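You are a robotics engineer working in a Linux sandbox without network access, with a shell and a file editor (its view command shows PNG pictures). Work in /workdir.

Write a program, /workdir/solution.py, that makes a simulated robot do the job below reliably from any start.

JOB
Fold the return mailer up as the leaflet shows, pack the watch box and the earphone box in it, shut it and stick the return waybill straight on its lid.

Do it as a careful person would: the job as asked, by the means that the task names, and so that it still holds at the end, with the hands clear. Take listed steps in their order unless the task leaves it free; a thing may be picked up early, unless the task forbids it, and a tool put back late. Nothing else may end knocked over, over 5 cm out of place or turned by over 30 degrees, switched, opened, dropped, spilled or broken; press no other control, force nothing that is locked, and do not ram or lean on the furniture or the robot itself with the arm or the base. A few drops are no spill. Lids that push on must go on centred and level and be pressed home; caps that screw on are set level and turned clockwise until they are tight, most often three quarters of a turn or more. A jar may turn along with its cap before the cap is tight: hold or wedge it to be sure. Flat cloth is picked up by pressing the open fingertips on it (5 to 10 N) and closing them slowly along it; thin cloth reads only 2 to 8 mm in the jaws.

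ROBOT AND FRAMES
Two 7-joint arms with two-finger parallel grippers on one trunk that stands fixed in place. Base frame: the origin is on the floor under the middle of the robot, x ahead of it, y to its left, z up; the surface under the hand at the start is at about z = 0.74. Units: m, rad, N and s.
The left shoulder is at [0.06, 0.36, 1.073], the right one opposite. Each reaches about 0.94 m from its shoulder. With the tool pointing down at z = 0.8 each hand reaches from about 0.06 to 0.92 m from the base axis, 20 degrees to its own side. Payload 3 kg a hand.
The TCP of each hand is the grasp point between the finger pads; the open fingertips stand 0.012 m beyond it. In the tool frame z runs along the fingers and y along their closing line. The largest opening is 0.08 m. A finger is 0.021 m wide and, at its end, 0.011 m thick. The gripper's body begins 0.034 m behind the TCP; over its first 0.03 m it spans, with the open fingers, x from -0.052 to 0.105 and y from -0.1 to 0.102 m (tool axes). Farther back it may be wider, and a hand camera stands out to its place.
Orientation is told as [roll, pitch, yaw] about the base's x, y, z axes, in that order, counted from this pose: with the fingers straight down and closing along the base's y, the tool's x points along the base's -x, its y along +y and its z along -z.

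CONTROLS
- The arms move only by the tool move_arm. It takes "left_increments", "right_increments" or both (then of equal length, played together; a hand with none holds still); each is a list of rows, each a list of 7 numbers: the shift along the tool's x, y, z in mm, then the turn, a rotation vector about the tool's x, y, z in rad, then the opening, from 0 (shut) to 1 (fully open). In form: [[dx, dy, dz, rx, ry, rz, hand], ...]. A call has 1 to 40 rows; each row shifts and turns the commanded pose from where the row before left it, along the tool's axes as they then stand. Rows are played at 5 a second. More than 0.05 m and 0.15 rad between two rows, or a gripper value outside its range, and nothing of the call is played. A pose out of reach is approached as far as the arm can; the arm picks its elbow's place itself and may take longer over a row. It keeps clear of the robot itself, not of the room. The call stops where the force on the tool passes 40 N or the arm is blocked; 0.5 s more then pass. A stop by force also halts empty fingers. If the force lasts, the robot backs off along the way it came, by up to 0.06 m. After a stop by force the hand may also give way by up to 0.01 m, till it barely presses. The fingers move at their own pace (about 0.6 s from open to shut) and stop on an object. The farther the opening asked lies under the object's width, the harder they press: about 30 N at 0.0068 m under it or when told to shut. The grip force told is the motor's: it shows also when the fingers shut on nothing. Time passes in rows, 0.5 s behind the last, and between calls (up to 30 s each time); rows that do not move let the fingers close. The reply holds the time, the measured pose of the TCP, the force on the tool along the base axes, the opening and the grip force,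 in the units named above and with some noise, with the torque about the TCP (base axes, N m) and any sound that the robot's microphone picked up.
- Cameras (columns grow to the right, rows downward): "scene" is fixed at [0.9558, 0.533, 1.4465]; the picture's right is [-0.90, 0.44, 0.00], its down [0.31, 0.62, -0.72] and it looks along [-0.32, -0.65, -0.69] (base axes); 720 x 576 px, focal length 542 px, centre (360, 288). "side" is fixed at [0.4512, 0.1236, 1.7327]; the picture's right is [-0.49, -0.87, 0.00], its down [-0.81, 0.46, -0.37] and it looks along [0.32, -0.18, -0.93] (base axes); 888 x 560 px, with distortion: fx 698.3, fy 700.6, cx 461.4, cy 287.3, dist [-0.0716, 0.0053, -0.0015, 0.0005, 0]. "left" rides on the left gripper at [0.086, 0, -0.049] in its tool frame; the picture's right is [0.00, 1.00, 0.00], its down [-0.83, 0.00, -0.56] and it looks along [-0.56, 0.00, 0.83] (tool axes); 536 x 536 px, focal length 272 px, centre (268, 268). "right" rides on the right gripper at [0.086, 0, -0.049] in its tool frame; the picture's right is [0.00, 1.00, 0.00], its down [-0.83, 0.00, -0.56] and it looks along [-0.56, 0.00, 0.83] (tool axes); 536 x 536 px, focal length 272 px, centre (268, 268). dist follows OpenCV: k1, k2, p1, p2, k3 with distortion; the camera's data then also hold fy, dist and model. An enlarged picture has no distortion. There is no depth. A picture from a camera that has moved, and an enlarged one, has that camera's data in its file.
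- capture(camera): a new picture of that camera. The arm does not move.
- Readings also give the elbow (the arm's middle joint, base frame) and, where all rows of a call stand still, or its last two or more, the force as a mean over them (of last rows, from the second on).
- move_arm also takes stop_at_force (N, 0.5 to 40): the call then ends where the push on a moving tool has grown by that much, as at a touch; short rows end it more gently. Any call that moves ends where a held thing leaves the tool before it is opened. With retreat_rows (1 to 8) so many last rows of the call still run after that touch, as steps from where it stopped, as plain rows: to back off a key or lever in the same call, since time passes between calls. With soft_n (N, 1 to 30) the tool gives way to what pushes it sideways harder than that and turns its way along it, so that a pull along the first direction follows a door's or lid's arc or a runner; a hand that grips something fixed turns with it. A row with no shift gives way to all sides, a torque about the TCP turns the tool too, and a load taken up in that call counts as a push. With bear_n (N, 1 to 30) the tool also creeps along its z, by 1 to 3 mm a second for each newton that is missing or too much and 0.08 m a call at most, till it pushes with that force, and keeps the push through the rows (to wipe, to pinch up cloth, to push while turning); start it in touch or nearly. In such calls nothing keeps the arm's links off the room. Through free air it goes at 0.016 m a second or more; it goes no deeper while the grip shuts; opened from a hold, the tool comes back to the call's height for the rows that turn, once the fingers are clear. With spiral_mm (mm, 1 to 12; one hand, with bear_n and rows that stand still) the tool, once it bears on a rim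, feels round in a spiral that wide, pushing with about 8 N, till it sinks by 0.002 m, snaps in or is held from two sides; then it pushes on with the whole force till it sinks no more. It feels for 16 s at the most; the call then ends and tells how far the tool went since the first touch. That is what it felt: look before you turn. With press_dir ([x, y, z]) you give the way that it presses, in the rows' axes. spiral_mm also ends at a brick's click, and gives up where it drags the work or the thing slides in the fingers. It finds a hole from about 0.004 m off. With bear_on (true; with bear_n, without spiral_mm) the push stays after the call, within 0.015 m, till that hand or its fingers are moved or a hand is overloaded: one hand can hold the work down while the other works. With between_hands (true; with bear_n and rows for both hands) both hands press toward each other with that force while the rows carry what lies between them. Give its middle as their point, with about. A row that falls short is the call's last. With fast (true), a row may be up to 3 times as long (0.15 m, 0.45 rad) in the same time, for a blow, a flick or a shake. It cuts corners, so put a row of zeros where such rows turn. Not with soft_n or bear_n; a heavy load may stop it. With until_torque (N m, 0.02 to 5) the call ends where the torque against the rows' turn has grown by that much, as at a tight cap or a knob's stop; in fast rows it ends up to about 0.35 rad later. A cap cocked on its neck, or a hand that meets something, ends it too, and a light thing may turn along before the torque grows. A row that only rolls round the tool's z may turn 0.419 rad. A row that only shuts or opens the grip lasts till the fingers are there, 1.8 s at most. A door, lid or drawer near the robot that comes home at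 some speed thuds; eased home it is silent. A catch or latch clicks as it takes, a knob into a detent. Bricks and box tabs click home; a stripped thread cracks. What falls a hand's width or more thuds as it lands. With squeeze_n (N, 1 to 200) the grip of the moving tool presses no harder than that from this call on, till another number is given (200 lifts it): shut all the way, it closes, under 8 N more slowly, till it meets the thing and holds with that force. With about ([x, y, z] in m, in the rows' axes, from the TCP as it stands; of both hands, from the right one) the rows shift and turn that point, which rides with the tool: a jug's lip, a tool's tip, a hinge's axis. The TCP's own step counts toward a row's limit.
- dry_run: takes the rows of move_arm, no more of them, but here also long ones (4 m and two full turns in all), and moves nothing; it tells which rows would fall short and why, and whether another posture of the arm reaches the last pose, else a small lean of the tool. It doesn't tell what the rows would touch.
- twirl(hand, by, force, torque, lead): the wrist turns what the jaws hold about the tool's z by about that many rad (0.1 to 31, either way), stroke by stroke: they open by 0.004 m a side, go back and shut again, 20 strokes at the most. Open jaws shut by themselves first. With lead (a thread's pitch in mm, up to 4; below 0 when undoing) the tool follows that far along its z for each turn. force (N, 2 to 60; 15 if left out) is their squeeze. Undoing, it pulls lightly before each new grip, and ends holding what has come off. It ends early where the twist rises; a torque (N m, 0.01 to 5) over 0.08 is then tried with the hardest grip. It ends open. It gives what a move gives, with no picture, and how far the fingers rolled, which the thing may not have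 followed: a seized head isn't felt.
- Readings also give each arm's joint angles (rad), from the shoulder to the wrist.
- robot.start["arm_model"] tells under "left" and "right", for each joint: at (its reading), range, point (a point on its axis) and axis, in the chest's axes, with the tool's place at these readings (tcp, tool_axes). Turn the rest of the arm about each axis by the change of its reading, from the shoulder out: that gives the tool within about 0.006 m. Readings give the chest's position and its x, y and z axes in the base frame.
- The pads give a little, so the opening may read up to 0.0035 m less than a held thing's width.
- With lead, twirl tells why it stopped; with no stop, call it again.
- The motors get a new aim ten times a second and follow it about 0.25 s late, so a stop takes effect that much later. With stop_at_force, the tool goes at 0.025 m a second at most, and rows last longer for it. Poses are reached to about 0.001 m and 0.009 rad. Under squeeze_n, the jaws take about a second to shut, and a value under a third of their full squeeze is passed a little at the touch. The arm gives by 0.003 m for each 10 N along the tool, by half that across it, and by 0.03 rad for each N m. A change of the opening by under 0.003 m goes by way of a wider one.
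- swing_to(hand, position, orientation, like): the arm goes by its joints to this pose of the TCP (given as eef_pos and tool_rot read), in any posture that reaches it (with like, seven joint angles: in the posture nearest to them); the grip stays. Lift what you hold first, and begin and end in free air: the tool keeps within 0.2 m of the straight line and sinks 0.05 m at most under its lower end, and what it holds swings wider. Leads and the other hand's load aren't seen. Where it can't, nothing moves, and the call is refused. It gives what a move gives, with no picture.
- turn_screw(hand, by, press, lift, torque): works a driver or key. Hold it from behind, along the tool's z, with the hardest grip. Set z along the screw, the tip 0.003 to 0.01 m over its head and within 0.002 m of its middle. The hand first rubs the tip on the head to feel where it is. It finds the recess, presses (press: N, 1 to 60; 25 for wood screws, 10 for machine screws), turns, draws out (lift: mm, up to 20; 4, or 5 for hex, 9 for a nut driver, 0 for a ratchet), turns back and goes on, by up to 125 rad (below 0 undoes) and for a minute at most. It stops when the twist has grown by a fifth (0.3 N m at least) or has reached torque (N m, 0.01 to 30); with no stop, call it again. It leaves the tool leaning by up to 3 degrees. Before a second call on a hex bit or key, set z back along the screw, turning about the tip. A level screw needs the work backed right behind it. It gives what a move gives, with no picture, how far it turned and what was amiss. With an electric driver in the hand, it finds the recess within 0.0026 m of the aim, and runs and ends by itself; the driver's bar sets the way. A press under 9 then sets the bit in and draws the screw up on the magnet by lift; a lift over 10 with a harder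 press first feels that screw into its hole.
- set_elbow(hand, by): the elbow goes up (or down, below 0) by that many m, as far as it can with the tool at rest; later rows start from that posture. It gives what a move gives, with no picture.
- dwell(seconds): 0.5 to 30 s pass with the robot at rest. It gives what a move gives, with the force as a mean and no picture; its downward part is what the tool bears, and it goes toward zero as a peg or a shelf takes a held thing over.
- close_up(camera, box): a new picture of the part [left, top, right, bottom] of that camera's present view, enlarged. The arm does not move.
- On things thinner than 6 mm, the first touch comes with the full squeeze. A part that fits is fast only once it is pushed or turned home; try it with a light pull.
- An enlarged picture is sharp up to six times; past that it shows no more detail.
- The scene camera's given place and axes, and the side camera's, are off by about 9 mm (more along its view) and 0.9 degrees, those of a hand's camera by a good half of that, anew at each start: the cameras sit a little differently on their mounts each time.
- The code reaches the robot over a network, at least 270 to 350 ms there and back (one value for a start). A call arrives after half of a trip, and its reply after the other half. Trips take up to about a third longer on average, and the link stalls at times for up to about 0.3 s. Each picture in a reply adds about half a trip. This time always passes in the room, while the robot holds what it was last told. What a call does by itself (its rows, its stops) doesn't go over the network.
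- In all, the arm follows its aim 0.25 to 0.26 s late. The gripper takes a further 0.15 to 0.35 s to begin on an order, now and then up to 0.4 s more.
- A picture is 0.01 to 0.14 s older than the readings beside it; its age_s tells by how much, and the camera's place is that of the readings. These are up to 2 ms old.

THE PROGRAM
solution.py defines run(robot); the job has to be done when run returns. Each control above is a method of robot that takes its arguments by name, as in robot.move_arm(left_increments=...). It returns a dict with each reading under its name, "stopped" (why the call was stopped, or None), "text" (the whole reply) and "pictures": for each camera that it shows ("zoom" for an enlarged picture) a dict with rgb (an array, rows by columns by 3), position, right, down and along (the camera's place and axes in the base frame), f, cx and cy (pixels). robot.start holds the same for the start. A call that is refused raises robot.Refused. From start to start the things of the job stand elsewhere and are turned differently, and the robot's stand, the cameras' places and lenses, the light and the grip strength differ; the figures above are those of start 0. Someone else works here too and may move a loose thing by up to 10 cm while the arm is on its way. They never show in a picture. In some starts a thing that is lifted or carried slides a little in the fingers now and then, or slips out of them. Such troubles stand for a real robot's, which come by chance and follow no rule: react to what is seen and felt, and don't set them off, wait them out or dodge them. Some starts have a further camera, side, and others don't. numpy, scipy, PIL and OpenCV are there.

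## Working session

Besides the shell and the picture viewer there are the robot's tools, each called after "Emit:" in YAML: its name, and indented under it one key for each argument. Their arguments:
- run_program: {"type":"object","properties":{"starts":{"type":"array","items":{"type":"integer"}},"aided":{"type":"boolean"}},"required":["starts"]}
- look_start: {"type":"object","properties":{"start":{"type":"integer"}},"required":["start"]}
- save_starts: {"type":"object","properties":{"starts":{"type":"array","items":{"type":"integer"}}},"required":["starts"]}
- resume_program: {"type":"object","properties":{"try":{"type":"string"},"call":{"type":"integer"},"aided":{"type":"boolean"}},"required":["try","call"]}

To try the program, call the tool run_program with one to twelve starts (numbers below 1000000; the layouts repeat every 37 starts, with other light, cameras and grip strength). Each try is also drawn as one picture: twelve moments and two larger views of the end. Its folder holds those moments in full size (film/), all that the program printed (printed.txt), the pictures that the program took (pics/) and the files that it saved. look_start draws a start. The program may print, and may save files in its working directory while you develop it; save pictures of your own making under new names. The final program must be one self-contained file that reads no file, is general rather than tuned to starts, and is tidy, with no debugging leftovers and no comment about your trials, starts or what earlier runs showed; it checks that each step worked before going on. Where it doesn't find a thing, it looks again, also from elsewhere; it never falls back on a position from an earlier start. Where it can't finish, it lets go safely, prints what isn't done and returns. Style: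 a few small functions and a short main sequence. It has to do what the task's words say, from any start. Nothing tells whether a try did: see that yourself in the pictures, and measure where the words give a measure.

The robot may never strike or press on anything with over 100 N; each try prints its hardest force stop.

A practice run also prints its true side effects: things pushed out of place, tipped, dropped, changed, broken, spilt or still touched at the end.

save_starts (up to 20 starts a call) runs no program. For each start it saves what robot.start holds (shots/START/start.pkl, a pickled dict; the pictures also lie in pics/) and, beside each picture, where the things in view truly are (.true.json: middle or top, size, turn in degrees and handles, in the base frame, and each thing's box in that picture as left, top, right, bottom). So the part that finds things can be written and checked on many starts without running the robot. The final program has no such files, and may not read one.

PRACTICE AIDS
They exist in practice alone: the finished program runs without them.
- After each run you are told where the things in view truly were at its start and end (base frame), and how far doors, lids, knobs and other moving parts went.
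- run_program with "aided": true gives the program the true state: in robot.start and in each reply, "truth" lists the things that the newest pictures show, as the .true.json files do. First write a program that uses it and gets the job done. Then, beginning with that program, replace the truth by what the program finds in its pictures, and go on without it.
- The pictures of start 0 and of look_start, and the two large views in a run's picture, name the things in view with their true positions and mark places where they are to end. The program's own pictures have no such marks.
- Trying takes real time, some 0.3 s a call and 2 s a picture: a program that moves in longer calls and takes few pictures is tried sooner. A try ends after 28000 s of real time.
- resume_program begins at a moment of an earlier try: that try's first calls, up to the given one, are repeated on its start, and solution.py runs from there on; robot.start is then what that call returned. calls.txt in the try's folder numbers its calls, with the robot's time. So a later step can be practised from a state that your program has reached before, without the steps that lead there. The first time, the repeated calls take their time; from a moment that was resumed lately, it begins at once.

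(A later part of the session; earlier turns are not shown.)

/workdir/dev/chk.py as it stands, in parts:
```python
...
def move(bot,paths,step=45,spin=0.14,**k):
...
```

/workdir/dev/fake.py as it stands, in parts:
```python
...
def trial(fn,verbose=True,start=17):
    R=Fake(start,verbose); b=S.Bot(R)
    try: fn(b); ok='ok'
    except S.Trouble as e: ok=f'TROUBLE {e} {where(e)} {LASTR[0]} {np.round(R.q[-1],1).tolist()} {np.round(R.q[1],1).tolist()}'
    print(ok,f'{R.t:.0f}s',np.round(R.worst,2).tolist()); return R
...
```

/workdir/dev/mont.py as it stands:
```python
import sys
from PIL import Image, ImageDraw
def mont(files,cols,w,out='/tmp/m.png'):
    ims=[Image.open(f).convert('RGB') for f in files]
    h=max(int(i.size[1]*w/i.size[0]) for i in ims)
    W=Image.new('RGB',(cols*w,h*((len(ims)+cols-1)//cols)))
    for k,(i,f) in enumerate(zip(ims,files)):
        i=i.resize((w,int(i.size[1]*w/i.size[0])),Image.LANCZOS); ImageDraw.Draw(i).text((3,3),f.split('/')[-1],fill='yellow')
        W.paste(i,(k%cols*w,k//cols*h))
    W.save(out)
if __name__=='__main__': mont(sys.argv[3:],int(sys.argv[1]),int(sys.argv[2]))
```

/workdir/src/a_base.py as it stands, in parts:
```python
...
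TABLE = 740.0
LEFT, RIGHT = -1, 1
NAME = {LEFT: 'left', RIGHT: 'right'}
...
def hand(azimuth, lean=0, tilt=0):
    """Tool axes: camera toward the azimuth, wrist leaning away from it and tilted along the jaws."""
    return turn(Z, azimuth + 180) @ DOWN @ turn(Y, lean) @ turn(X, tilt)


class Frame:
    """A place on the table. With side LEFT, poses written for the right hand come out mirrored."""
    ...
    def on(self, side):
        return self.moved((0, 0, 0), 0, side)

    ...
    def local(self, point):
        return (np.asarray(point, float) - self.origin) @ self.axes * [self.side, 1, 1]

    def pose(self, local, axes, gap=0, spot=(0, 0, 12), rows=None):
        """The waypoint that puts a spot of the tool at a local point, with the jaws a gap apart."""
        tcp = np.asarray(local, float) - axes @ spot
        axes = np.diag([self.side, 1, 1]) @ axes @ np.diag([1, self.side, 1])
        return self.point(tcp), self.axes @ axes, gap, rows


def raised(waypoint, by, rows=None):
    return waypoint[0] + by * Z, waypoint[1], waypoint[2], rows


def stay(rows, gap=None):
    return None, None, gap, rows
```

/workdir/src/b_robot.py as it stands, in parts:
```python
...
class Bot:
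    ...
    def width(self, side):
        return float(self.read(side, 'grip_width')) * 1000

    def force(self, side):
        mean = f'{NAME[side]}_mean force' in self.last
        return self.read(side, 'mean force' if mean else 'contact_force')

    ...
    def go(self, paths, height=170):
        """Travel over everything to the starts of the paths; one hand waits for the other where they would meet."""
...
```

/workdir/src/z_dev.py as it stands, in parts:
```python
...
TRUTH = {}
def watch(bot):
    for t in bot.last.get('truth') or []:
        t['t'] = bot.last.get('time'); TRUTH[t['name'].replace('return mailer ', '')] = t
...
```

Emit:
run_program:
  starts: [17,9,14]
  aided: true

```text
start 17: the program crashed; ended at 4 s after 3 calls; force stops 0; side effects: none; picture: runs/048_start17/film.png
truly, at the start (base frame, m): return mailer middle [0.496, -0.049, 0.741], turned -85.0 degrees; watch box middle [0.57, 0.255, 0.749], turned -16.0 degrees; return mailer inside top [0.5, -0.049, 0.743], turned -85.0 degrees; earphone box middle [0.752, 0.164, 0.749], turned -120.0 degrees; return waybill middle [0.515, -0.358, 0.815], turned -88.0 degrees; return mailer left back ear middle [0.576, 0.086, 0.741], turned to 0.0 degrees (shut 90.0, open 0.0); return mailer left lid wing middle [0.67, 0.083, 0.741], turned to 0.0 degrees (shut 90.0, open 0.0); return mailer left inner wall middle [0.477, 0.154, 0.741], turned to 0.0 degrees (shut 90.0, open 0.0); return mailer left wall top middle [0.48, 0.12, 0.741], turned to 0.0 degrees (shut 90.0, open 0.0); return mailer left outer wall middle [0.484, 0.086, 0.741], turned to 0.0 degrees (shut 90.0, open 0.0); label feeder middle [0.547, -0.357, 0.777], turned -88.0 degrees; return mailer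 right inner wall middle [0.514, -0.252, 0.741], turned to 0.0 degrees (shut 90.0, open 0.0); return mailer right wall top middle [0.511, -0.218, 0.741], turned to 0.0 degrees (shut 90.0, open 0.0); return mailer lid middle [0.68, -0.032, 0.741], turned to -0.0 degrees (shut 90.0, open 0.0); return mailer right outer wall middle [0.508, -0.183, 0.741], turned to 0.0 degrees (shut 90.0, open 0.0); return mailer back wall middle [0.589, -0.04, 0.741], turned to -0.0 degrees (shut 90.0, open 0.0)
truly, at the end (base frame, m): return mailer middle [0.496, -0.049, 0.741], turned -85.0 degrees; watch box middle [0.57, 0.255, 0.749], turned -16.0 degrees; return mailer inside top [0.5, -0.049, 0.743], turned -85.0 degrees; earphone box middle [0.752, 0.164, 0.749], turned -120.0 degrees; return waybill middle [0.515, -0.358, 0.815], turned -88.0 degrees; label feeder middle [0.547, -0.357, 0.777], turned -88.0 degrees; return mailer right inner wall middle [0.514, -0.252, 0.741], turned to 0.0 degrees (shut 90.0, open 0.0); return mailer right wall top middle [0.511, -0.218, 0.741], turned to 0.0 degrees (shut 90.0, open 0.0); return mailer right outer wall middle [0.508, -0.183, 0.741], turned to 0.0 degrees (shut 90.0, open 0.0); return mailer left inner wall middle [0.477, 0.154, 0.741], turned to 0.0 degrees (shut 90.0, open 0.0); return mailer right front ear middle [0.416, -0.184, 0.741], turned to -0.0 degrees (shut 90.0, open 0.0); return mailer left wall top middle [0.48, 0.12, 0.741], turned to 0.0 degrees (shut 90.0, open 0.0); return mailer right back ear middle [0.599, -0.167, 0.741], turned to 0.0 degrees (shut 90.0, open 0.0); return mailer left outer wall middle [0.484, 0.086, 0.741], turned to 0.0 degrees (shut 90.0, open 0.0); return mailer left back ear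 middle [0.576, 0.086, 0.741], turned to 0.0 degrees (shut 90.0, open 0.0); return mailer left front ear middle [0.393, 0.07, 0.741], turned to -0.0 degrees (shut 90.0, open 0.0)
truly, parts that move: return mailer left back ear turns from 90 (shut) to 0 (open) degrees: 0 at the start, 0 to 0 on the way, 0 at the end; return mailer left lid wing turns from 90 (shut) to 0 (open) degrees: 0 at the start, 0 to 0 on the way, 0 at the end; return mailer left inner wall turns from 90 (shut) to 0 (open) degrees: 0 at the start, 0 to 0 on the way, 0 at the end; return mailer left wall top turns from 90 (shut) to 0 (open) degrees: 0 at the start, 0 to 0 on the way, 0 at the end; return mailer left outer wall turns from 90 (shut) to 0 (open) degrees: 0 at the start, 0 to 0 on the way, 0 at the end; return mailer right inner wall turns from 90 (shut) to 0 (open) degrees: 0 at the start, 0 to 0 on the way, 0 at the end; return mailer right wall top turns from 90 (shut) to 0 (open) degrees: 0 at the start, 0 to 0 on the way, 0 at the end; return mailer lid turns from 90 (shut) to 0 (open) degrees: -0 at the start, -0 to -0 on the way, -0 at the end
Traceback (most recent call last):
  File "solution.py", line 609, in run
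    try: main(bot)
         ~~~~^^^^^
  File "solution.py", line 621, in main
    bot.go({s: at(520, -s * 230, 290, hand(-s * 90, 5)) for s in NAME}, 270); shoot(LEFT, RIGHT)
    ~~~~~~^^^^^^^^^^^^^^^^^^^^^^^^^^^^^^^^^^^^^^^^^^^^^^^^^^^^^^^^^^^^^^^^^^
  File "solution.py", line 280, in go
    routes = {side: self.route(side, path, height) for side, path in paths.items()}
                    ~~~~~~~~~~^^^^^^^^^^^^^^^^^^^^
  File "solution.py", line 247, in route
    ways.append((self.follow(side, self.samples(side, way + path[1:]))[1], way))
                 ~~~~~~~~~~~^^^^^^^^^^^^^^^^^^^^^^^^^^^^^^^^^^^^^^^^^^
  File "solution.py", line 203, in follow
    joints = self.read(side, 'joint angles') if joints is None else joints
             ~~~~~~~~~^^^^^^^^^^^^^^^^^^^^^^
  File "solution.py", line 177, in read
    return np.array(self.last[f'{NAME[side]}_{key}'])
                    ~~~~~~~~~^^^^^^^^^^^^^^^^^^^^^^^
KeyError: 'left_joint angles'

start 9: the program crashed; ended at 4 s after 3 calls; force stops 0; side effects: none; picture: runs/048_start9/film.png
truly, at the start (base frame, m): return mailer middle [0.57, -0.094, 0.741], turned -114.0 degrees; watch box middle [0.533, 0.163, 0.749], turned 2.0 degrees; return mailer inside top [0.573, -0.096, 0.743], turned -114.0 degrees; earphone box middle [0.805, 0.052, 0.749], turned 159.0 degrees; return waybill middle [0.674, -0.464, 0.815], turned -53.0 degrees; return mailer right inner wall middle [0.486, -0.28, 0.741], turned to 0.0 degrees (shut 90.0, open 0.0); return mailer right wall top middle [0.5, -0.249, 0.741], turned to 0.0 degrees (shut 90.0, open 0.0); return mailer right outer wall middle [0.514, -0.217, 0.741], turned to 0.0 degrees (shut 90.0, open 0.0); return mailer right front ear middle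 [0.434, -0.172, 0.741], turned to -0.0 degrees (shut 90.0, open 0.0); return mailer right back ear middle [0.601, -0.248, 0.741], turned to 0.0 degrees (shut 90.0, open 0.0); return mailer left inner wall middle [0.654, 0.092, 0.741], turned to 0.0 degrees (shut 90.0, open 0.0); label feeder middle [0.699, -0.445, 0.777], turned -53.0 degrees; return mailer left wall top middle [0.64, 0.061, 0.741], turned to 0.0 degrees (shut 90.0, open 0.0); return mailer right lid wing middle [0.691, -0.276, 0.741], turned to 0.0 degrees (shut 90.0, open 0.0); return mailer left outer wall middle [0.626, 0.029, 0.741], turned to 0.0 degrees (shut 90.0, open 0.0); return mailer left front ear middle [0.539, 0.06, 0.741], turned to -0.0 degrees (shut 90.0, open 0.0)
truly, at the end (base frame, m): return mailer middle [0.57, -0.094, 0.741], turned -114.0 degrees; watch box middle [0.533, 0.163, 0.749], turned 2.0 degrees; return mailer inside top [0.573, -0.096, 0.743], turned -114.0 degrees; earphone box middle [0.805, 0.052, 0.749], turned 159.0 degrees; return waybill middle [0.674, -0.464, 0.815], turned -53.0 degrees; return mailer right inner wall middle [0.486, -0.28, 0.741], turned to 0.0 degrees (shut 90.0, open 0.0); return mailer right wall top middle [0.5, -0.249, 0.741], turned to 0.0 degrees (shut 90.0, open 0.0); return mailer right outer wall middle [0.514, -0.217, 0.741], turned to 0.0 degrees (shut 90.0, open 0.0); return mailer right front ear middle [0.434, -0.172, 0.741], turned to -0.0 degrees (shut 90.0, open 0.0); return mailer right back ear middle [0.601, -0.248, 0.741], turned to 0.0 degrees (shut 90.0, open 0.0); return mailer front wall middle [0.485, -0.056, 0.741], turned to 0.0 degrees (shut 90.0, open 0.0); return mailer left front ear middle [0.539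, 0.06, 0.741], turned to -0.0 degrees (shut 90.0, open 0.0); return mailer right lid wing middle [0.691, -0.276, 0.741], turned to 0.0 degrees (shut 90.0, open 0.0); return mailer back wall middle [0.655, -0.133, 0.741], turned to -0.0 degrees (shut 90.0, open 0.0); label feeder middle [0.699, -0.445, 0.777], turned -53.0 degrees; return mailer left inner wall middle [0.654, 0.092, 0.741], turned to 0.0 degrees (shut 90.0, open 0.0)
truly, parts that move: return mailer right inner wall turns from 90 (shut) to 0 (open) degrees: 0 at the start, 0 to 0 on the way, 0 at the end; return mailer right wall top turns from 90 (shut) to 0 (open) degrees: 0 at the start, 0 to 0 on the way, 0 at the end; return mailer right outer wall turns from 90 (shut) to 0 (open) degrees: 0 at the start, 0 to 0 on the way, 0 at the end; return mailer right front ear turns from 90 (shut) to 0 (open) degrees: -0 at the start, -0 to -0 on the way, -0 at the end; return mailer right back ear turns from 90 (shut) to 0 (open) degrees: 0 at the start, 0 to 0 on the way, 0 at the end; return mailer left inner wall turns from 90 (shut) to 0 (open) degrees: 0 at the start, 0 to 0 on the way, 0 at the end; return mailer left wall top turns from 90 (shut) to 0 (open) degrees: 0 at the start, 0 to 0 on the way, 0 at the end; return mailer right lid wing turns from 90 (shut) to 0 (open) degrees: 0 at the start, 0 to 0 on the way, 0 at the end
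Traceback (most recent call last):
  File "solution.py", line 609, in run
    try: main(bot)
         ~~~~^^^^^
  File "solution.py", line 621, in main
    bot.go({s: at(520, -s * 230, 290, hand(-s * 90, 5)) for s in NAME}, 270); shoot(LEFT, RIGHT)
    ~~~~~~^^^^^^^^^^^^^^^^^^^^^^^^^^^^^^^^^^^^^^^^^^^^^^^^^^^^^^^^^^^^^^^^^^
  File "solution.py", line 280, in go
    routes = {side: self.route(side, path, height) for side, path in paths.items()}
                    ~~~~~~~~~~^^^^^^^^^^^^^^^^^^^^
  File "solution.py", line 247, in route
    ways.append((self.follow(side, self.samples(side, way + path[1:]))[1], way))
                 ~~~~~~~~~~~^^^^^^^^^^^^^^^^^^^^^^^^^^^^^^^^^^^^^^^^^^
  File "solution.py", line 203, in follow
    joints = self.read(side, 'joint angles') if joints is None else joints
             ~~~~~~~~~^^^^^^^^^^^^^^^^^^^^^^
  File "solution.py", line 177, in read
    return np.array(self.last[f'{NAME[side]}_{key}'])
                    ~~~~~~~~~^^^^^^^^^^^^^^^^^^^^^^^
KeyError: 'left_joint angles'

start 14: the program crashed; ended at 4 s after 3 calls; force stops 0; side effects: none; picture: runs/048_start14/film.png
truly, at the start (base frame, m): return mailer middle [0.467, -0.16, 0.741], turned -78.0 degrees; watch box middle [0.51, 0.178, 0.749], turned 9.0 degrees; return mailer inside top [0.471, -0.159, 0.743], turned -78.0 degrees; earphone box middle [0.661, 0.112, 0.749], turned -177.0 degrees; return waybill middle [0.6, -0.396, 0.815], turned -108.0 degrees; label feeder middle [0.631, -0.406, 0.777], turned -108.0 degrees; return mailer right inner wall middle [0.51, -0.36, 0.741], turned to 0.0 degrees (shut 90.0, open 0.0); return mailer right wall top middle [0.503, -0.326, 0.741], turned to 0.0 degrees (shut 90.0, open 0.0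); return mailer left inner wall middle [0.423, 0.039, 0.741], turned to 0.0 degrees (shut 90.0, open 0.0); return mailer right outer wall middle [0.496, -0.292, 0.741], turned to 0.0 degrees (shut 90.0, open 0.0); return mailer left wall top middle [0.43, 0.006, 0.741], turned to 0.0 degrees (shut 90.0, open 0.0); return mailer left back ear middle [0.529, -0.016, 0.741], turned to 0.0 degrees (shut 90.0, open 0.0); return mailer right back ear middle [0.584, -0.265, 0.741], turned to 0.0 degrees (shut 90.0, open 0.0); return mailer left outer wall middle [0.438, -0.028, 0.741], turned to 0.0 degrees (shut 90.0, open 0.0); return mailer right front ear middle [0.404, -0.304, 0.741], turned to -0.0 degrees (shut 90.0, open 0.0); return mailer left lid wing middle [0.623, -0.008, 0.741], turned to 0.0 degrees (shut 90.0, open 0.0)
truly, at the end (base frame, m): return mailer middle [0.467, -0.16, 0.741], turned -78.0 degrees; watch box middle [0.51, 0.178, 0.749], turned 9.0 degrees; return mailer inside top [0.471, -0.159, 0.743], turned -78.0 degrees; earphone box middle [0.661, 0.112, 0.749], turned -177.0 degrees; return waybill middle [0.6, -0.396, 0.815], turned -108.0 degrees; return mailer right outer wall middle [0.496, -0.292, 0.741], turned to 0.0 degrees (shut 90.0, open 0.0); return mailer right wall top middle [0.503, -0.326, 0.741], turned to 0.0 degrees (shut 90.0, open 0.0); return mailer right front ear middle [0.404, -0.304, 0.741], turned to -0.0 degrees (shut 90.0, open 0.0); return mailer right inner wall middle [0.51, -0.36, 0.741], turned to 0.0 degrees (shut 90.0, open 0.0); return mailer right back ear middle [0.584, -0.265, 0.741], turned to 0.0 degrees (shut 90.0, open 0.0); return mailer front wall middle [0.376, -0.18, 0.741], turned to 0.0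 degrees (shut 90.0, open 0.0); label feeder middle [0.631, -0.406, 0.777], turned -108.0 degrees; return mailer back wall middle [0.558, -0.14, 0.741], turned to -0.0 degrees (shut 90.0, open 0.0); return mailer right lid wing middle [0.673, -0.233, 0.741], turned to 0.0 degrees (shut 90.0, open 0.0); return mailer lid middle [0.647, -0.121, 0.741], turned to -0.0 degrees (shut 90.0, open 0.0); return mailer left inner wall middle [0.423, 0.039, 0.741], turned to 0.0 degrees (shut 90.0, open 0.0)
truly, parts that move: return mailer right inner wall turns from 90 (shut) to 0 (open) degrees: 0 at the start, 0 to 0 on the way, 0 at the end; return mailer right wall top turns from 90 (shut) to 0 (open) degrees: 0 at the start, 0 to 0 on the way, 0 at the end; return mailer left inner wall turns from 90 (shut) to 0 (open) degrees: 0 at the start, 0 to 0 on the way, 0 at the end; return mailer right outer wall turns from 90 (shut) to 0 (open) degrees: 0 at the start, 0 to 0 on the way, 0 at the end; return mailer left wall top turns from 90 (shut) to 0 (open) degrees: 0 at the start, 0 to 0 on the way, 0 at the end; return mailer left back ear turns from 90 (shut) to 0 (open) degrees: 0 at the start, 0 to 0 on the way, 0 at the end; return mailer right back ear turns from 90 (shut) to 0 (open) degrees: 0 at the start, 0 to 0 on the way, 0 at the end; return mailer left outer wall turns from 90 (shut) to 0 (open) degrees: 0 at the start, 0 to 0 on the way, 0 at the end
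Traceback (most recent call last):
  File "solution.py", line 609, in run
    try: main(bot)
         ~~~~^^^^^
  File "solution.py", line 621, in main
    bot.go({s: at(520, -s * 230, 290, hand(-s * 90, 5)) for s in NAME}, 270); shoot(LEFT, RIGHT)
    ~~~~~~^^^^^^^^^^^^^^^^^^^^^^^^^^^^^^^^^^^^^^^^^^^^^^^^^^^^^^^^^^^^^^^^^^
  File "solution.py", line 280, in go
    routes = {side: self.route(side, path, height) for side, path in paths.items()}
                    ~~~~~~~~~~^^^^^^^^^^^^^^^^^^^^
  File "solution.py", line 247, in route
    ways.append((self.follow(side, self.samples(side, way + path[1:]))[1], way))
                 ~~~~~~~~~~~^^^^^^^^^^^^^^^^^^^^^^^^^^^^^^^^^^^^^^^^^^
  File "solution.py", line 203, in follow
    joints = self.read(side, 'joint angles') if joints is None else joints
             ~~~~~~~~~^^^^^^^^^^^^^^^^^^^^^^
  File "solution.py", line 177, in read
    return np.array(self.last[f'{NAME[side]}_{key}'])
                    ~~~~~~~~~^^^^^^^^^^^^^^^^^^^^^^^
KeyError: 'left_joint angles'
```

```bash
cd /workdir; cat > src/m.py <<'E'
def main(bot):
    watch(bot); aided = 'truth' in bot.last
    def shoot(*sides):
        for s in sides:
            if aided: bot.last['truth'] = bot.robot.capture(camera=NAME[s])['truth']; watch(bot)
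    def at(x, y, z, axes): return [(np.array([x, y, TABLE + z], float), axes, 80, None)]
    bot.go({s: at(480, -s * 260, 380, hand(180, 17)) for s in NAME}, 270); shoot(LEFT, RIGHT)
    bot.go({s: at(520, -s * 230, 290, hand(-s * 90, 5)) for s in NAME}, 270); shoot(LEFT, RIGHT)
    t = TRUTH.get('return waybill') or dict(centre=(.515, -.358), yaw=-88)
    F = Frame(t['centre'][0] * 1000, t['centre'][1] * 1000, t['yaw'])
    A = hand(0, 0, 30); w = F.pose((0, -37, 75), A, 36)
    back = (w[0] - 45 * w[1][:, 2], w[1], 36, None)
    def zoom():
        if aided: bot.robot.close_up(camera='right', box=[68, 136, 468, 536]); shoot(LEFT); t = TRUTH['return waybill']; print(bot.last['time'], bot.width(RIGHT), bot.force(RIGHT), bot.pose(RIGHT)[0], t)
    bot.go({LEFT: [F.on(LEFT).pose((330, -10, 200), hand(0, -15), 80)]}, 270)
    bot.go({RIGHT: [back, w, raised(w, 100)]}, 200); zoom()
    bot.move({RIGHT: [raised(w, 0, 6), stay(4, 0)]}); zoom()
    bot.move({RIGHT: [F.pose((0, -37 - 30, 125), A, 0, rows=12), stay(2)]}); zoom()
    bot.move({RIGHT: [F.pose((0, -37 - 40, 220), A, 0, rows=10), stay(4)]}); zoom()
    bot.move({RIGHT: [stay(6, 40)]}); zoom()
E
./mk; python3 - <<'E'
import sys; sys.path.insert(0,'/workdir/dev')
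from fake import *
trial(S.main)
E
```

```text
  swing right  [0.6, -0.2, -0.3, 2.3, -0.2, 1.0, -1.2]
  swing right  [1.0, -0.2, -0.7, 2.3, -0.2, 1.0, -1.1]
  swing right  [1.3, -0.3, -1.0, 2.3, -0.4, 1.0, -1.0]
  swing right  [1.6, -0.4, -1.2, 2.3, -0.5, 1.1, -0.9]
  swing right  [1.3, -0.8, -1.7, 2.8, -2.1, 0.5, -0.2]
  swing right  [1.2, -1.1, -1.7, 2.8, -2.1, 0.8, -0.4]
36s  room (0.1, 'r4') clear 253 ['block', 'block'] fast 0.05 [0.5, 0.2, 0.2, 2.2, 0.3, 0.6, -1.1] [0.9, -1.1, -1.3, 2.9, -1.6, 0.8, -0.6]
38s  room (0.1, 'r4') clear 253 ['block', 'block'] fast 0 [0.5, 0.2, 0.2, 2.2, 0.3, 0.6, -1.1] [0.9, -1.1, -1.3, 2.9, -1.6, 0.8, -0.6]
ok 38s [0.1, 92.95]
```

Emit:
run_program:
  starts: [17,9]
  aided: true

```text
start 17: the program crashed; ended at 24 s after 14 calls; force stops 0; side effects: none; picture: runs/049_start17/film.png
truly, at the start (base frame, m): return mailer middle [0.496, -0.049, 0.741], turned -85.0 degrees; watch box middle [0.57, 0.255, 0.749], turned -16.0 degrees; return mailer inside top [0.5, -0.049, 0.743], turned -85.0 degrees; earphone box middle [0.752, 0.164, 0.749], turned -120.0 degrees; return waybill middle [0.515, -0.358, 0.815], turned -88.0 degrees; return mailer left back ear middle [0.576, 0.086, 0.741], turned to 0.0 degrees (shut 90.0, open 0.0); return mailer left lid wing middle [0.67, 0.083, 0.741], turned to 0.0 degrees (shut 90.0, open 0.0); return mailer left inner wall middle [0.477, 0.154, 0.741], turned to 0.0 degrees (shut 90.0, open 0.0); return mailer left wall top middle [0.48, 0.12, 0.741], turned to 0.0 degrees (shut 90.0, open 0.0); return mailer left outer wall middle [0.484, 0.086, 0.741], turned to 0.0 degrees (shut 90.0, open 0.0); label feeder middle [0.547, -0.357, 0.777], turned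 -88.0 degrees; return mailer right inner wall middle [0.514, -0.252, 0.741], turned to 0.0 degrees (shut 90.0, open 0.0); return mailer right wall top middle [0.511, -0.218, 0.741], turned to 0.0 degrees (shut 90.0, open 0.0); return mailer lid middle [0.68, -0.032, 0.741], turned to -0.0 degrees (shut 90.0, open 0.0); return mailer right outer wall middle [0.508, -0.183, 0.741], turned to 0.0 degrees (shut 90.0, open 0.0); return mailer back wall middle [0.589, -0.04, 0.741], turned to -0.0 degrees (shut 90.0, open 0.0)
truly, at the end (base frame, m): return mailer middle [0.496, -0.049, 0.741], turned -85.0 degrees; watch box middle [0.57, 0.255, 0.749], turned -16.0 degrees; return mailer inside top [0.5, -0.049, 0.743], turned -85.0 degrees; earphone box middle [0.752, 0.164, 0.749], turned -120.0 degrees; return waybill middle [0.515, -0.358, 0.815], turned -88.0 degrees; label feeder middle [0.547, -0.357, 0.777], turned -88.0 degrees; return mailer right inner wall middle [0.514, -0.252, 0.741], turned to 0.0 degrees (shut 90.0, open 0.0); return mailer right wall top middle [0.511, -0.218, 0.741], turned to 0.0 degrees (shut 90.0, open 0.0); lock lead middle [0.468, -0.534, 0.743]; return mailer right front ear middle [0.416, -0.184, 0.741], turned to -0.0 degrees (shut 90.0, open 0.0); return mailer right outer wall middle [0.508, -0.183, 0.741], turned to 0.0 degrees (shut 90.0, open 0.0); return mailer front wall middle [0.403, -0.057, 0.741], turned to 0.0 degrees (shut 90.0, open 0.0); return mailer back wall middle [0.589, -0.04, 0.741], turned to -0.0 degrees (shut 90.0, open 0.0); barrel plug middle [0.584, -0.51, 0.746], turned -90.0 degrees; return mailer left outer wall middle [0.484, 0.086, 0.741], turned to 0.0 degrees (shut 90.0, open 0.0); return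 mailer left front ear middle [0.393, 0.07, 0.741], turned to -0.0 degrees (shut 90.0, open 0.0)
truly, parts that move: return mailer left back ear turns from 90 (shut) to 0 (open) degrees: 0 at the start, 0 to 0 on the way, 0 at the end; return mailer left lid wing turns from 90 (shut) to 0 (open) degrees: 0 at the start, 0 to 0 on the way, 0 at the end; return mailer left inner wall turns from 90 (shut) to 0 (open) degrees: 0 at the start, 0 to 0 on the way, 0 at the end; return mailer left wall top turns from 90 (shut) to 0 (open) degrees: 0 at the start, 0 to 0 on the way, 0 at the end; return mailer left outer wall turns from 90 (shut) to 0 (open) degrees: 0 at the start, 0 to 0 on the way, 0 at the end; return mailer right inner wall turns from 90 (shut) to 0 (open) degrees: 0 at the start, 0 to 0 on the way, 0 at the end; return mailer right wall top turns from 90 (shut) to 0 (open) degrees: 0 at the start, 0 to 0 on the way, 0 at the end; return mailer lid turns from 90 (shut) to 0 (open) degrees: -0 at the start, -0 to -0 on the way, -0 at the end
Traceback (most recent call last):
  File "solution.py", line 609, in run
    try: main(bot)
         ~~~~^^^^^
  File "solution.py", line 629, in main
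    bot.go({RIGHT: [back, w, raised(w, 100)]}, 200); zoom()
    ~~~~~~^^^^^^^^^^^^^^^^^^^^^^^^^^^^^^^^^^^^^^^^^
  File "solution.py", line 290, in go
    self.arrange(paths)
    ~~~~~~~~~~~~^^^^^^^
  File "solution.py", line 270, in arrange
    self.swing(side, posture)
    ~~~~~~~~~~^^^^^^^^^^^^^^^
  File "solution.py", line 275, in swing
    self.last = self.robot.swing_to(hand=NAME[side], position=(position / 1000).tolist(), like=posture.tolist(),
                ~~~~~~~~~~~~~~~~~~~^^^^^^^^^^^^^^^^^^^^^^^^^^^^^^^^^^^^^^^^^^^^^^^^^^^^^^^^^^^^^^^^^^^^^^^^^^^^^
Refused: it found no way there; nothing moved

start 9: the program ran to its end; ended at 9 s after 6 calls; force stops 0; side effects: none; picture: runs/049_start9/film.png
truly, at the start (base frame, m): return mailer middle [0.57, -0.094, 0.741], turned -114.0 degrees; watch box middle [0.533, 0.163, 0.749], turned 2.0 degrees; return mailer inside top [0.573, -0.096, 0.743], turned -114.0 degrees; earphone box middle [0.805, 0.052, 0.749], turned 159.0 degrees; return waybill middle [0.674, -0.464, 0.815], turned -53.0 degrees; return mailer right inner wall middle [0.486, -0.28, 0.741], turned to 0.0 degrees (shut 90.0, open 0.0); return mailer right wall top middle [0.5, -0.249, 0.741], turned to 0.0 degrees (shut 90.0, open 0.0); return mailer right outer wall middle [0.514, -0.217, 0.741], turned to 0.0 degrees (shut 90.0, open 0.0); return mailer right front ear middle [0.434, -0.172, 0.741], turned to -0.0 degrees (shut 90.0, open 0.0); return mailer right back ear middle [0.601, -0.248, 0.741], turned to 0.0 degrees (shut 90.0, open 0.0); return mailer left inner wall middle [0.654, 0.092, 0.741], turned to 0.0 degrees (shut 90.0, open 0.0); label feeder middle [0.699, -0.445, 0.777], turned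 -53.0 degrees; return mailer left wall top middle [0.64, 0.061, 0.741], turned to 0.0 degrees (shut 90.0, open 0.0); return mailer right lid wing middle [0.691, -0.276, 0.741], turned to 0.0 degrees (shut 90.0, open 0.0); return mailer left outer wall middle [0.626, 0.029, 0.741], turned to 0.0 degrees (shut 90.0, open 0.0); return mailer left front ear middle [0.539, 0.06, 0.741], turned to -0.0 degrees (shut 90.0, open 0.0)
truly, at the end (base frame, m): return mailer middle [0.57, -0.094, 0.741], turned -114.0 degrees; watch box middle [0.533, 0.163, 0.749], turned 2.0 degrees; return mailer inside top [0.573, -0.096, 0.743], turned -114.0 degrees; earphone box middle [0.805, 0.052, 0.749], turned 159.0 degrees; return waybill middle [0.674, -0.464, 0.815], turned -53.0 degrees; return mailer right outer wall middle [0.514, -0.217, 0.741], turned to 0.0 degrees (shut 90.0, open 0.0); return mailer right wall top middle [0.5, -0.249, 0.741], turned to 0.0 degrees (shut 90.0, open 0.0); return mailer right inner wall middle [0.486, -0.28, 0.741], turned to 0.0 degrees (shut 90.0, open 0.0); return mailer right back ear middle [0.601, -0.248, 0.741], turned to 0.0 degrees (shut 90.0, open 0.0); return mailer right front ear middle [0.434, -0.172, 0.741], turned to -0.0 degrees (shut 90.0, open 0.0); return mailer back wall middle [0.655, -0.133, 0.741], turned to -0.0 degrees (shut 90.0, open 0.0); return mailer left front ear middle [0.539, 0.06, 0.741], turned to -0.0 degrees (shut 90.0, open 0.0); return mailer front wall middle [0.485, -0.056, 0.741], turned to 0.0 degrees (shut 90.0, open 0.0); return mailer right lid wing middle [0.691, -0.276, 0.741], turned to 0.0 degrees (shut 90.0, open 0.0); return mailer left inner wall middle [0.654, 0.092, 0.741], turned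 to 0.0 degrees (shut 90.0, open 0.0); return mailer left wall top middle [0.64, 0.061, 0.741], turned to 0.0 degrees (shut 90.0, open 0.0)
truly, parts that move: return mailer right inner wall turns from 90 (shut) to 0 (open) degrees: 0 at the start, 0 to 0 on the way, 0 at the end; return mailer right wall top turns from 90 (shut) to 0 (open) degrees: 0 at the start, 0 to 0 on the way, 0 at the end; return mailer right outer wall turns from 90 (shut) to 0 (open) degrees: 0 at the start, 0 to 0 on the way, 0 at the end; return mailer right front ear turns from 90 (shut) to 0 (open) degrees: -0 at the start, -0 to -0 on the way, -0 at the end; return mailer right back ear turns from 90 (shut) to 0 (open) degrees: 0 at the start, 0 to 0 on the way, 0 at the end; return mailer left inner wall turns from 90 (shut) to 0 (open) degrees: 0 at the start, 0 to 0 on the way, 0 at the end; return mailer left wall top turns from 90 (shut) to 0 (open) degrees: 0 at the start, 0 to 0 on the way, 0 at the end; return mailer right lid wing turns from 90 (shut) to 0 (open) degrees: 0 at the start, 0 to 0 on the way, 0 at the end
TROUBLE the arms cannot make this move ['main:628', 'go:289', 'wrapped:600', 'move:215']
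8s  |  | M [570. -94.   0.] -114.0 0  | FL [-0.3 -1.2  0.1] FR [-0.5 -0.7  0.1] w 80.1 80.3
```

```bash
cd /workdir; ls -la --time-style=full-iso runs/049_start17 runs/049_start9 runs/049_start17/pics | cut -c30-
```

```text
096 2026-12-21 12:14:33.215446803 +0000 .
096 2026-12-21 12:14:04.107445583 +0000 ..
228 1970-01-01 00:00:00.000000000 +0000 calls.txt
096 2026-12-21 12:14:33.191446802 +0000 film
269 1970-01-01 00:00:00.000000000 +0000 film.png
096 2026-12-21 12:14:14.429622745 +0000 pics
392 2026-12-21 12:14:26.339446515 +0000 printed.txt
313 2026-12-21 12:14:01.012948748 +0000 solution.py



96 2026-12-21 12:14:14.429622745 +0000 .
96 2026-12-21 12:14:33.215446803 +0000 ..
92 1970-01-01 00:00:00.000000000 +0000 000_left.json
84 1970-01-01 00:00:00.000000000 +0000 000_left.png
98 1970-01-01 00:00:00.000000000 +0000 000_right.json
88 1970-01-01 00:00:00.000000000 +0000 000_right.png
96 1970-01-01 00:00:00.000000000 +0000 000_scene.json
82 1970-01-01 00:00:00.000000000 +0000 000_scene.png
77 1970-01-01 00:00:00.000000000 +0000 000_side.json
33 1970-01-01 00:00:00.000000000 +0000 000_side.png
95 1970-01-01 00:00:00.000000000 +0000 002_left.json
30 1970-01-01 00:00:00.000000000 +0000 002_left.png
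97 1970-01-01 00:00:00.000000000 +0000 003_right.json
32 1970-01-01 00:00:00.000000000 +0000 003_right.png
92 1970-01-01 00:00:00.000000000 +0000 006_left.json
12 1970-01-01 00:00:00.000000000 +0000 006_left.png
98 1970-01-01 00:00:00.000000000 +0000 007_right.json
91 1970-01-01 00:00:00.000000000 +0000 007_right.png



096 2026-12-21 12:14:23.835446410 +0000 .
096 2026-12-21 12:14:04.107445583 +0000 ..
 98 1970-01-01 00:00:00.000000000 +0000 calls.txt
096 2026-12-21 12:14:23.811446409 +0000 film
991 1970-01-01 00:00:00.000000000 +0000 film.png
046 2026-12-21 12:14:16.975446122 +0000 moves.pkl
096 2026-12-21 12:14:16.205822046 +0000 pics
182 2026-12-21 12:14:16.971446122 +0000 printed.txt
313 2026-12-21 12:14:04.117996546 +0000 solution.py
```

```bash
cd /workdir; cat runs/049_start17/calls.txt; cat runs/049_start17/pics/002_left.json; python3 dev/mont.py 4 440 runs/049_start17/pics/00{2_left,3_right,6_left,7_right}.png runs/049_start9/pics/00{2_left,3_right,6_left,7_right}.png
```

```text
1 2.4 s move_arm
2 2.7 s capture
3 3.3 s capture
4 7.7 s move_arm
5 8.1 s capture
6 8.6 s capture
7 11.5 s move_arm
8 13.6 s swing_to
9 15.1 s swing_to
10 16.8 s swing_to
11 18.3 s swing_to
12 21.8 s move_arm
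13 23.4 s swing_to
{"position": [0.4126, 0.2588, 1.1908], "right": [0.0011, 1.0, 0.0007], "down": [0.9556, -0.0012, 0.2945], "along": [0.2945, 0.0004, -0.9556], "f": 271.7, "cx": 268.0, "cy": 268.0, "age_s": 0.029}
```

View /tmp/m.png

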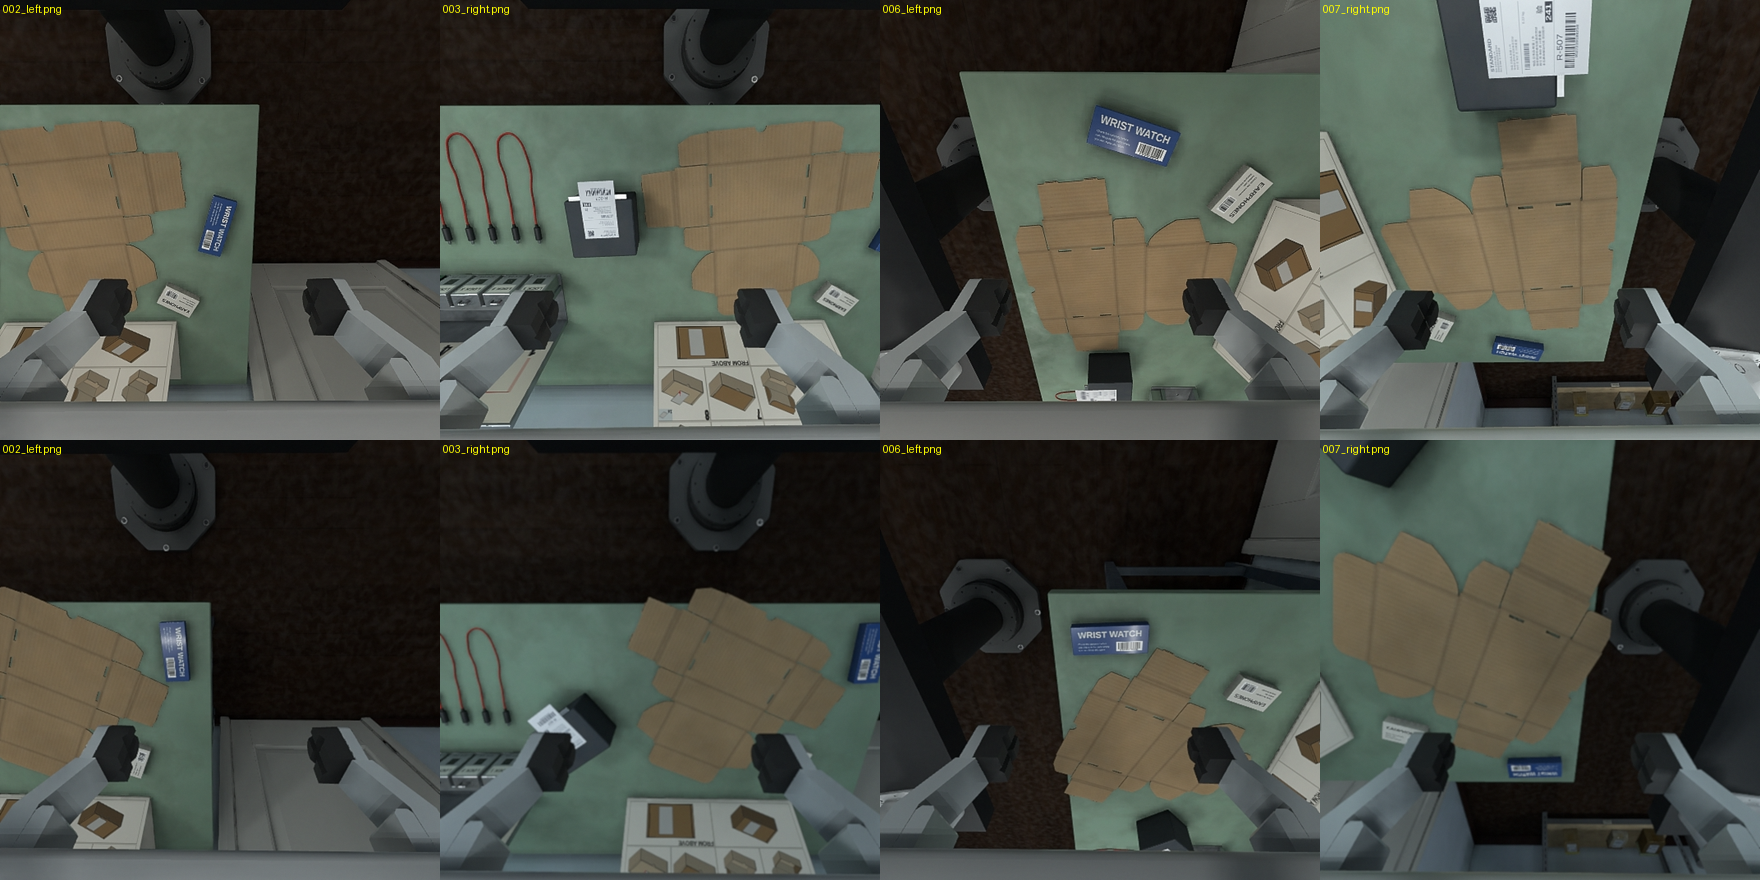

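```bash
cd /workdir; cat > src/m.py <<'E'
def main(bot):
    watch(bot); aided = 'truth' in bot.last
    def shoot(*sides):
        for s in sides:
            if aided: bot.last['truth'] = bot.robot.capture(camera=NAME[s])['truth']; watch(bot)
    def at(x, y, z, axes): return [(np.array([x, y, TABLE + z], float), axes, 80, None)]
    bot.go({s: at(540, -s * 260, 380, hand(180, 17)) for s in NAME}, 270); shoot(LEFT, RIGHT)
    t = TRUTH.get('return waybill') or dict(centre=(.6, -.396), yaw=-108)
    F = Frame(t['centre'][0] * 1000, t['centre'][1] * 1000, t['yaw'])
    A = hand(0, 0, 40 if t['yaw'] < -100 else 25); w = F.pose((0, -37, 75), A, 36)
    back = (w[0] - 45 * w[1][:, 2], w[1], 36, None)
    def zoom():
        if not aided: return
        bot.robot.close_up(camera='right', box=[88, 176, 448, 536])
        for cam in ('scene',):
            p = bot.robot.start['pictures'][cam]; d = bot.pose(RIGHT)[0] / 1000 + F.axes[:, 1] * .02 - p['position']; z = d @ p['along']; u, v, r = p['cx'] + p['f'] * (d @ p['right']) / z, p['cy'] + p['f'] * (d @ p['down']) / z, p['f'] * .13 / z
            bot.last['truth'] = bot.robot.close_up(camera=cam, box=[int(max(0, u - r)), int(max(0, v - r)), int(min(720, u + r)), int(min(576, v + r))]).get('truth'); watch(bot)
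        t = TRUTH['return waybill']; print(bot.last['time'], bot.width(RIGHT), bot.force(RIGHT), F.local(bot.pose(RIGHT)[0]), F.local(np.array(t['centre']) * 1000), t['yaw'], t['tilt'], t['size'])
    bot.go({RIGHT: [back, w, raised(w, 100)]}, 200); zoom()
    bot.move({RIGHT: [raised(w, 0, 6), stay(4, 0)]}); zoom()
    bot.move({RIGHT: [F.pose((0, -37 - 30, 125), A, 0, rows=12), stay(2)]}); zoom()
    bot.move({RIGHT: [F.pose((0, -37 - 60, 220), A, 0, rows=10), stay(4)]}); zoom()
    bot.move({RIGHT: [stay(6, 40)]}); zoom()
E
./mk; python3 - <<'E'
import sys; sys.path.insert(0,'/workdir/dev')
from fake import *
trial(S.main,start=14)
E
```

```text
6s  room (0.39, 'r4') clear 299 ['linkB', 'linkB'] fast 0.57 [0.3, -0.0, -0.1, 1.9, 0.1, 1.5, 0.2] [-0.2, 0.2, 0.1, 2.5, -2.5, 0.3, 1.1]
ok 18s [0.34, 268.87]
```

Emit:
run_program:
  starts: [14,21]
  aided: true

```text
start 14: the program ran to its end; ended at 26 s after 18 calls; force stops 0; side effects: return bill is still touched; return bill does not stay where it was left; picture: runs/050_start14/film.png
truly, at the start (base frame, m): return mailer middle [0.467, -0.16, 0.741], turned -78.0 degrees; watch box middle [0.51, 0.178, 0.749], turned 9.0 degrees; return mailer inside top [0.471, -0.159, 0.743], turned -78.0 degrees; earphone box middle [0.661, 0.112, 0.749], turned -177.0 degrees; return waybill middle [0.6, -0.396, 0.815], turned -108.0 degrees; label feeder middle [0.631, -0.406, 0.777], turned -108.0 degrees; return mailer right inner wall middle [0.51, -0.36, 0.741], turned to 0.0 degrees (shut 90.0, open 0.0); return mailer right wall top middle [0.503, -0.326, 0.741], turned to 0.0 degrees (shut 90.0, open 0.0); return mailer left inner wall middle [0.423, 0.039, 0.741], turned to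 0.0 degrees (shut 90.0, open 0.0); return mailer right outer wall middle [0.496, -0.292, 0.741], turned to 0.0 degrees (shut 90.0, open 0.0); return mailer left wall top middle [0.43, 0.006, 0.741], turned to 0.0 degrees (shut 90.0, open 0.0); return mailer left back ear middle [0.529, -0.016, 0.741], turned to 0.0 degrees (shut 90.0, open 0.0); return mailer right back ear middle [0.584, -0.265, 0.741], turned to 0.0 degrees (shut 90.0, open 0.0); return mailer left outer wall middle [0.438, -0.028, 0.741], turned to 0.0 degrees (shut 90.0, open 0.0); return mailer right front ear middle [0.404, -0.304, 0.741], turned to -0.0 degrees (shut 90.0, open 0.0); return mailer left lid wing middle [0.623, -0.008, 0.741], turned to 0.0 degrees (shut 90.0, open 0.0)
truly, at the end (base frame, m): return mailer middle [0.467, -0.16, 0.741], turned -78.0 degrees; watch box middle [0.51, 0.178, 0.749], turned 9.0 degrees; return mailer inside top [0.471, -0.159, 0.743], turned -78.0 degrees; earphone box middle [0.661, 0.112, 0.749], turned -177.0 degrees; return waybill middle [0.51, -0.371, 0.912], turned -112.0 degrees; return mailer right inner wall middle [0.51, -0.36, 0.741], turned to 0.0 degrees (shut 90.0, open 0.0); return mailer right wall top middle [0.503, -0.326, 0.741], turned to 0.0 degrees (shut 90.0, open 0.0); label feeder middle [0.631, -0.406, 0.777], turned -108.0 degrees; return mailer right outer wall middle [0.496, -0.292, 0.741], turned to 0.0 degrees (shut 90.0, open 0.0); return mailer right front ear middle [0.404, -0.304, 0.741], turned to -0.0 degrees (shut 90.0, open 0.0); return mailer right back ear middle [0.584, -0.265, 0.741], turned to 0.0 degrees (shut 90.0, open 0.0); return mailer right lid wing middle [0.673, -0.233, 0.741], turned to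 0.0 degrees (shut 90.0, open 0.0); return mailer front wall middle [0.376, -0.18, 0.741], turned to 0.0 degrees (shut 90.0, open 0.0); return mailer back wall middle [0.558, -0.14, 0.741], turned to -0.0 degrees (shut 90.0, open 0.0); barrel plug middle [0.584, -0.61, 0.746], turned -90.0 degrees; lock lead middle [0.469, -0.634, 0.743]
truly, parts that move: return mailer right inner wall turns from 90 (shut) to 0 (open) degrees: 0 at the start, 0 to 0 on the way, 0 at the end; return mailer right wall top turns from 90 (shut) to 0 (open) degrees: 0 at the start, 0 to 0 on the way, 0 at the end; return mailer left inner wall turns from 90 (shut) to 0 (open) degrees: 0 at the start, 0 to 0 on the way, 0 at the end; return mailer right outer wall turns from 90 (shut) to 0 (open) degrees: 0 at the start, 0 to 0 on the way, 0 at the end; return mailer left wall top turns from 90 (shut) to 0 (open) degrees: 0 at the start, 0 to 0 on the way, 0 at the end; return mailer left back ear turns from 90 (shut) to 0 (open) degrees: 0 at the start, 0 to 0 on the way, 0 at the end; return mailer right back ear turns from 90 (shut) to 0 (open) degrees: 0 at the start, 0 to 0 on the way, 0 at the end; return mailer left outer wall turns from 90 (shut) to 0 (open) degrees: 0 at the start, 0 to 0 on the way, 0 at the end
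7.8 35.8 [ 0.5  0.8 -0.9] [  0.5 -74.2 118.3] [ 0.  0. 75.] -108.0 0 [0.06, 0.102, 0.0]
12.5 3.8 [-5.6 -0.1 23.2] [  0.9 -44.3  93.5] [ 0.3  2.2 84. ] -108.0 0 [0.06, 0.102, 0.0]
17.1 0.3 [0.1 0.1 0. ] [ -0.6 -74.4 134.2] [ -1.8 -33.2 105. ] -108.0 36 [0.06, 0.102, 0.0]
21.7 0.3 [-0.2  0.2  0. ] [  -0.1 -103.9  229.3] [ -0.9 -74.9 187. ] -108.0 57 [0.06, 0.102, 0.0]
25.3 40.099999999999994 [ 0.1 -0.  -0.1] [  -0.1 -103.9  229.3] [  4.7 -88.9 174. ] -112.0 55 [0.06, 0.102, 0.0]

start 21: the program ran to its end; ended at 28 s after 18 calls; force stops 0; side effects: none; picture: runs/050_start21/film.png
truly, at the start (base frame, m): return mailer middle [0.557, 0.044, 0.741], turned -90.0 degrees; watch box middle [0.499, 0.354, 0.749], turned 91.0 degrees; return mailer inside top [0.561, 0.044, 0.743], turned -90.0 degrees; earphone box middle [0.827, 0.243, 0.749], turned -148.0 degrees; return waybill middle [0.709, -0.242, 0.815], turned -80.0 degrees; return mailer right inner wall middle [0.555, -0.16, 0.741], turned to 0.0 degrees (shut 90.0, open 0.0); return mailer right wall top middle [0.556, -0.126, 0.741], turned to 0.0 degrees (shut 90.0, open 0.0); label feeder middle [0.741, -0.237, 0.777], turned -80.0 degrees; return mailer right outer wall middle [0.556, -0.091, 0.741], turned to 0.0 degrees (shut 90.0, open 0.0); return mailer right back ear middle [0.648, -0.084, 0.741], turned to 0.0 degrees (shut 90.0, open 0.0); return mailer left inner wall middle [0.559, 0.248, 0.741], turned to 0.0 degrees (shut 90.0, open 0.0); return mailer left wall top middle [0.559, 0.214, 0.741], turned to 0.0 degrees (shut 90.0, open 0.0); return mailer right front ear middle [0.464, -0.083, 0.741], turned to -0.0 degrees (shut 90.0, open 0.0); return mailer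 left outer wall middle [0.558, 0.179, 0.741], turned to 0.0 degrees (shut 90.0, open 0.0); return mailer right lid wing middle [0.742, -0.073, 0.741], turned to 0.0 degrees (shut 90.0, open 0.0); return mailer left back ear middle [0.65, 0.171, 0.741], turned to 0.0 degrees (shut 90.0, open 0.0)
truly, at the end (base frame, m): return mailer middle [0.557, 0.044, 0.741], turned -90.0 degrees; watch box middle [0.499, 0.354, 0.749], turned 91.0 degrees; return mailer inside top [0.561, 0.044, 0.743], turned -90.0 degrees; earphone box middle [0.827, 0.243, 0.749], turned -148.0 degrees; return waybill middle [0.577, -0.265, 0.74], turned -80.0 degrees; label feeder middle [0.741, -0.237, 0.777], turned -80.0 degrees; return mailer right inner wall middle [0.555, -0.16, 0.741], turned to 0.0 degrees (shut 90.0, open 0.0); return mailer right wall top middle [0.556, -0.126, 0.741], turned to 0.0 degrees (shut 90.0, open 0.0); barrel plug middle [0.684, -0.41, 0.746], turned -90.0 degrees; return mailer right outer wall middle [0.556, -0.091, 0.741], turned to 0.0 degrees (shut 90.0, open 0.0); lock lead middle [0.568, -0.434, 0.743]; return mailer right back ear middle [0.648, -0.084, 0.741], turned to 0.0 degrees (shut 90.0, open 0.0); barrel plug middle [0.684, -0.457, 0.746], turned -90.0 degrees; return mailer right front ear middle [0.464, -0.083, 0.741], turned to -0.0 degrees (shut 90.0, open 0.0); return mailer right lid wing middle [0.742, -0.073, 0.741], turned to 0.0 degrees (shut 90.0, open 0.0); lock lead middle [0.568, -0.53, 0.743]
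truly, parts that move: return mailer right inner wall turns from 90 (shut) to 0 (open) degrees: 0 at the start, 0 to 0 on the way, 0 at the end; return mailer right wall top turns from 90 (shut) to 0 (open) degrees: 0 at the start, 0 to 0 on the way, 0 at the end; return mailer right outer wall turns from 90 (shut) to 0 (open) degrees: 0 at the start, 0 to 0 on the way, 0 at the end; return mailer right back ear turns from 90 (shut) to 0 (open) degrees: 0 at the start, 0 to 0 on the way, 0 at the end; return mailer left inner wall turns from 90 (shut) to 0 (open) degrees: 0 at the start, 0 to 0 on the way, 0 at the end; return mailer left wall top turns from 90 (shut) to 0 (open) degrees: 0 at the start, 0 to 0 on the way, 0 at the end; return mailer right front ear turns from 90 (shut) to 0 (open) degrees: -0 at the start, -0 to -0 on the way, -0 at the end; return mailer left outer wall turns from 90 (shut) to 0 (open) degrees: 0 at the start, 0 to 0 on the way, 0 at the end
8.1 36.0 [ 0.  -0.1  0.5] [  0.6 -62.2 127.1] [ 0.  0. 75.] -80.0 0 [0.06, 0.102, 0.0]
13.3 7.3 [-11.2  -2.9  12.7] [  0.9 -43.9  91.6] [-0.1  5.1 80. ] -80.0 0 [0.06, 0.102, 0.0]
18.3 0.0 [-0.4  0.1  0.2] [  0.2 -71.4 135.4] [ -5.7 -26.4 102. ] -77.0 27 [0.06, 0.102, 0.0]
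23.2 0.0 [-0.2  0.   0. ] [   0.6 -102.2  230.2] [ -7.8 -78.8 172. ] -77.0 70 [0.06, 0.102, 0.0]
27.1 40.2 [0.  0.1 0.1] [   0.5 -102.3  230.2] [  -0.3 -134.     0. ] -80.0 1 [0.06, 0.102, 0.0]
```

```bash
cd /workdir; python3 dev/mont.py 10 190 $(ls runs/050_start14/pics/*zoom.png runs/050_start21/pics/*zoom.png); python3 dev/mont.py 5 360 $(for s in 14 21; do ls runs/050_start$s/pics/*zoom.png | awk 'NR%2==1';  ls runs/050_start$s/pics/*zoom.png | awk 'NR%2==0'; done)
```

```text
(no output)
```

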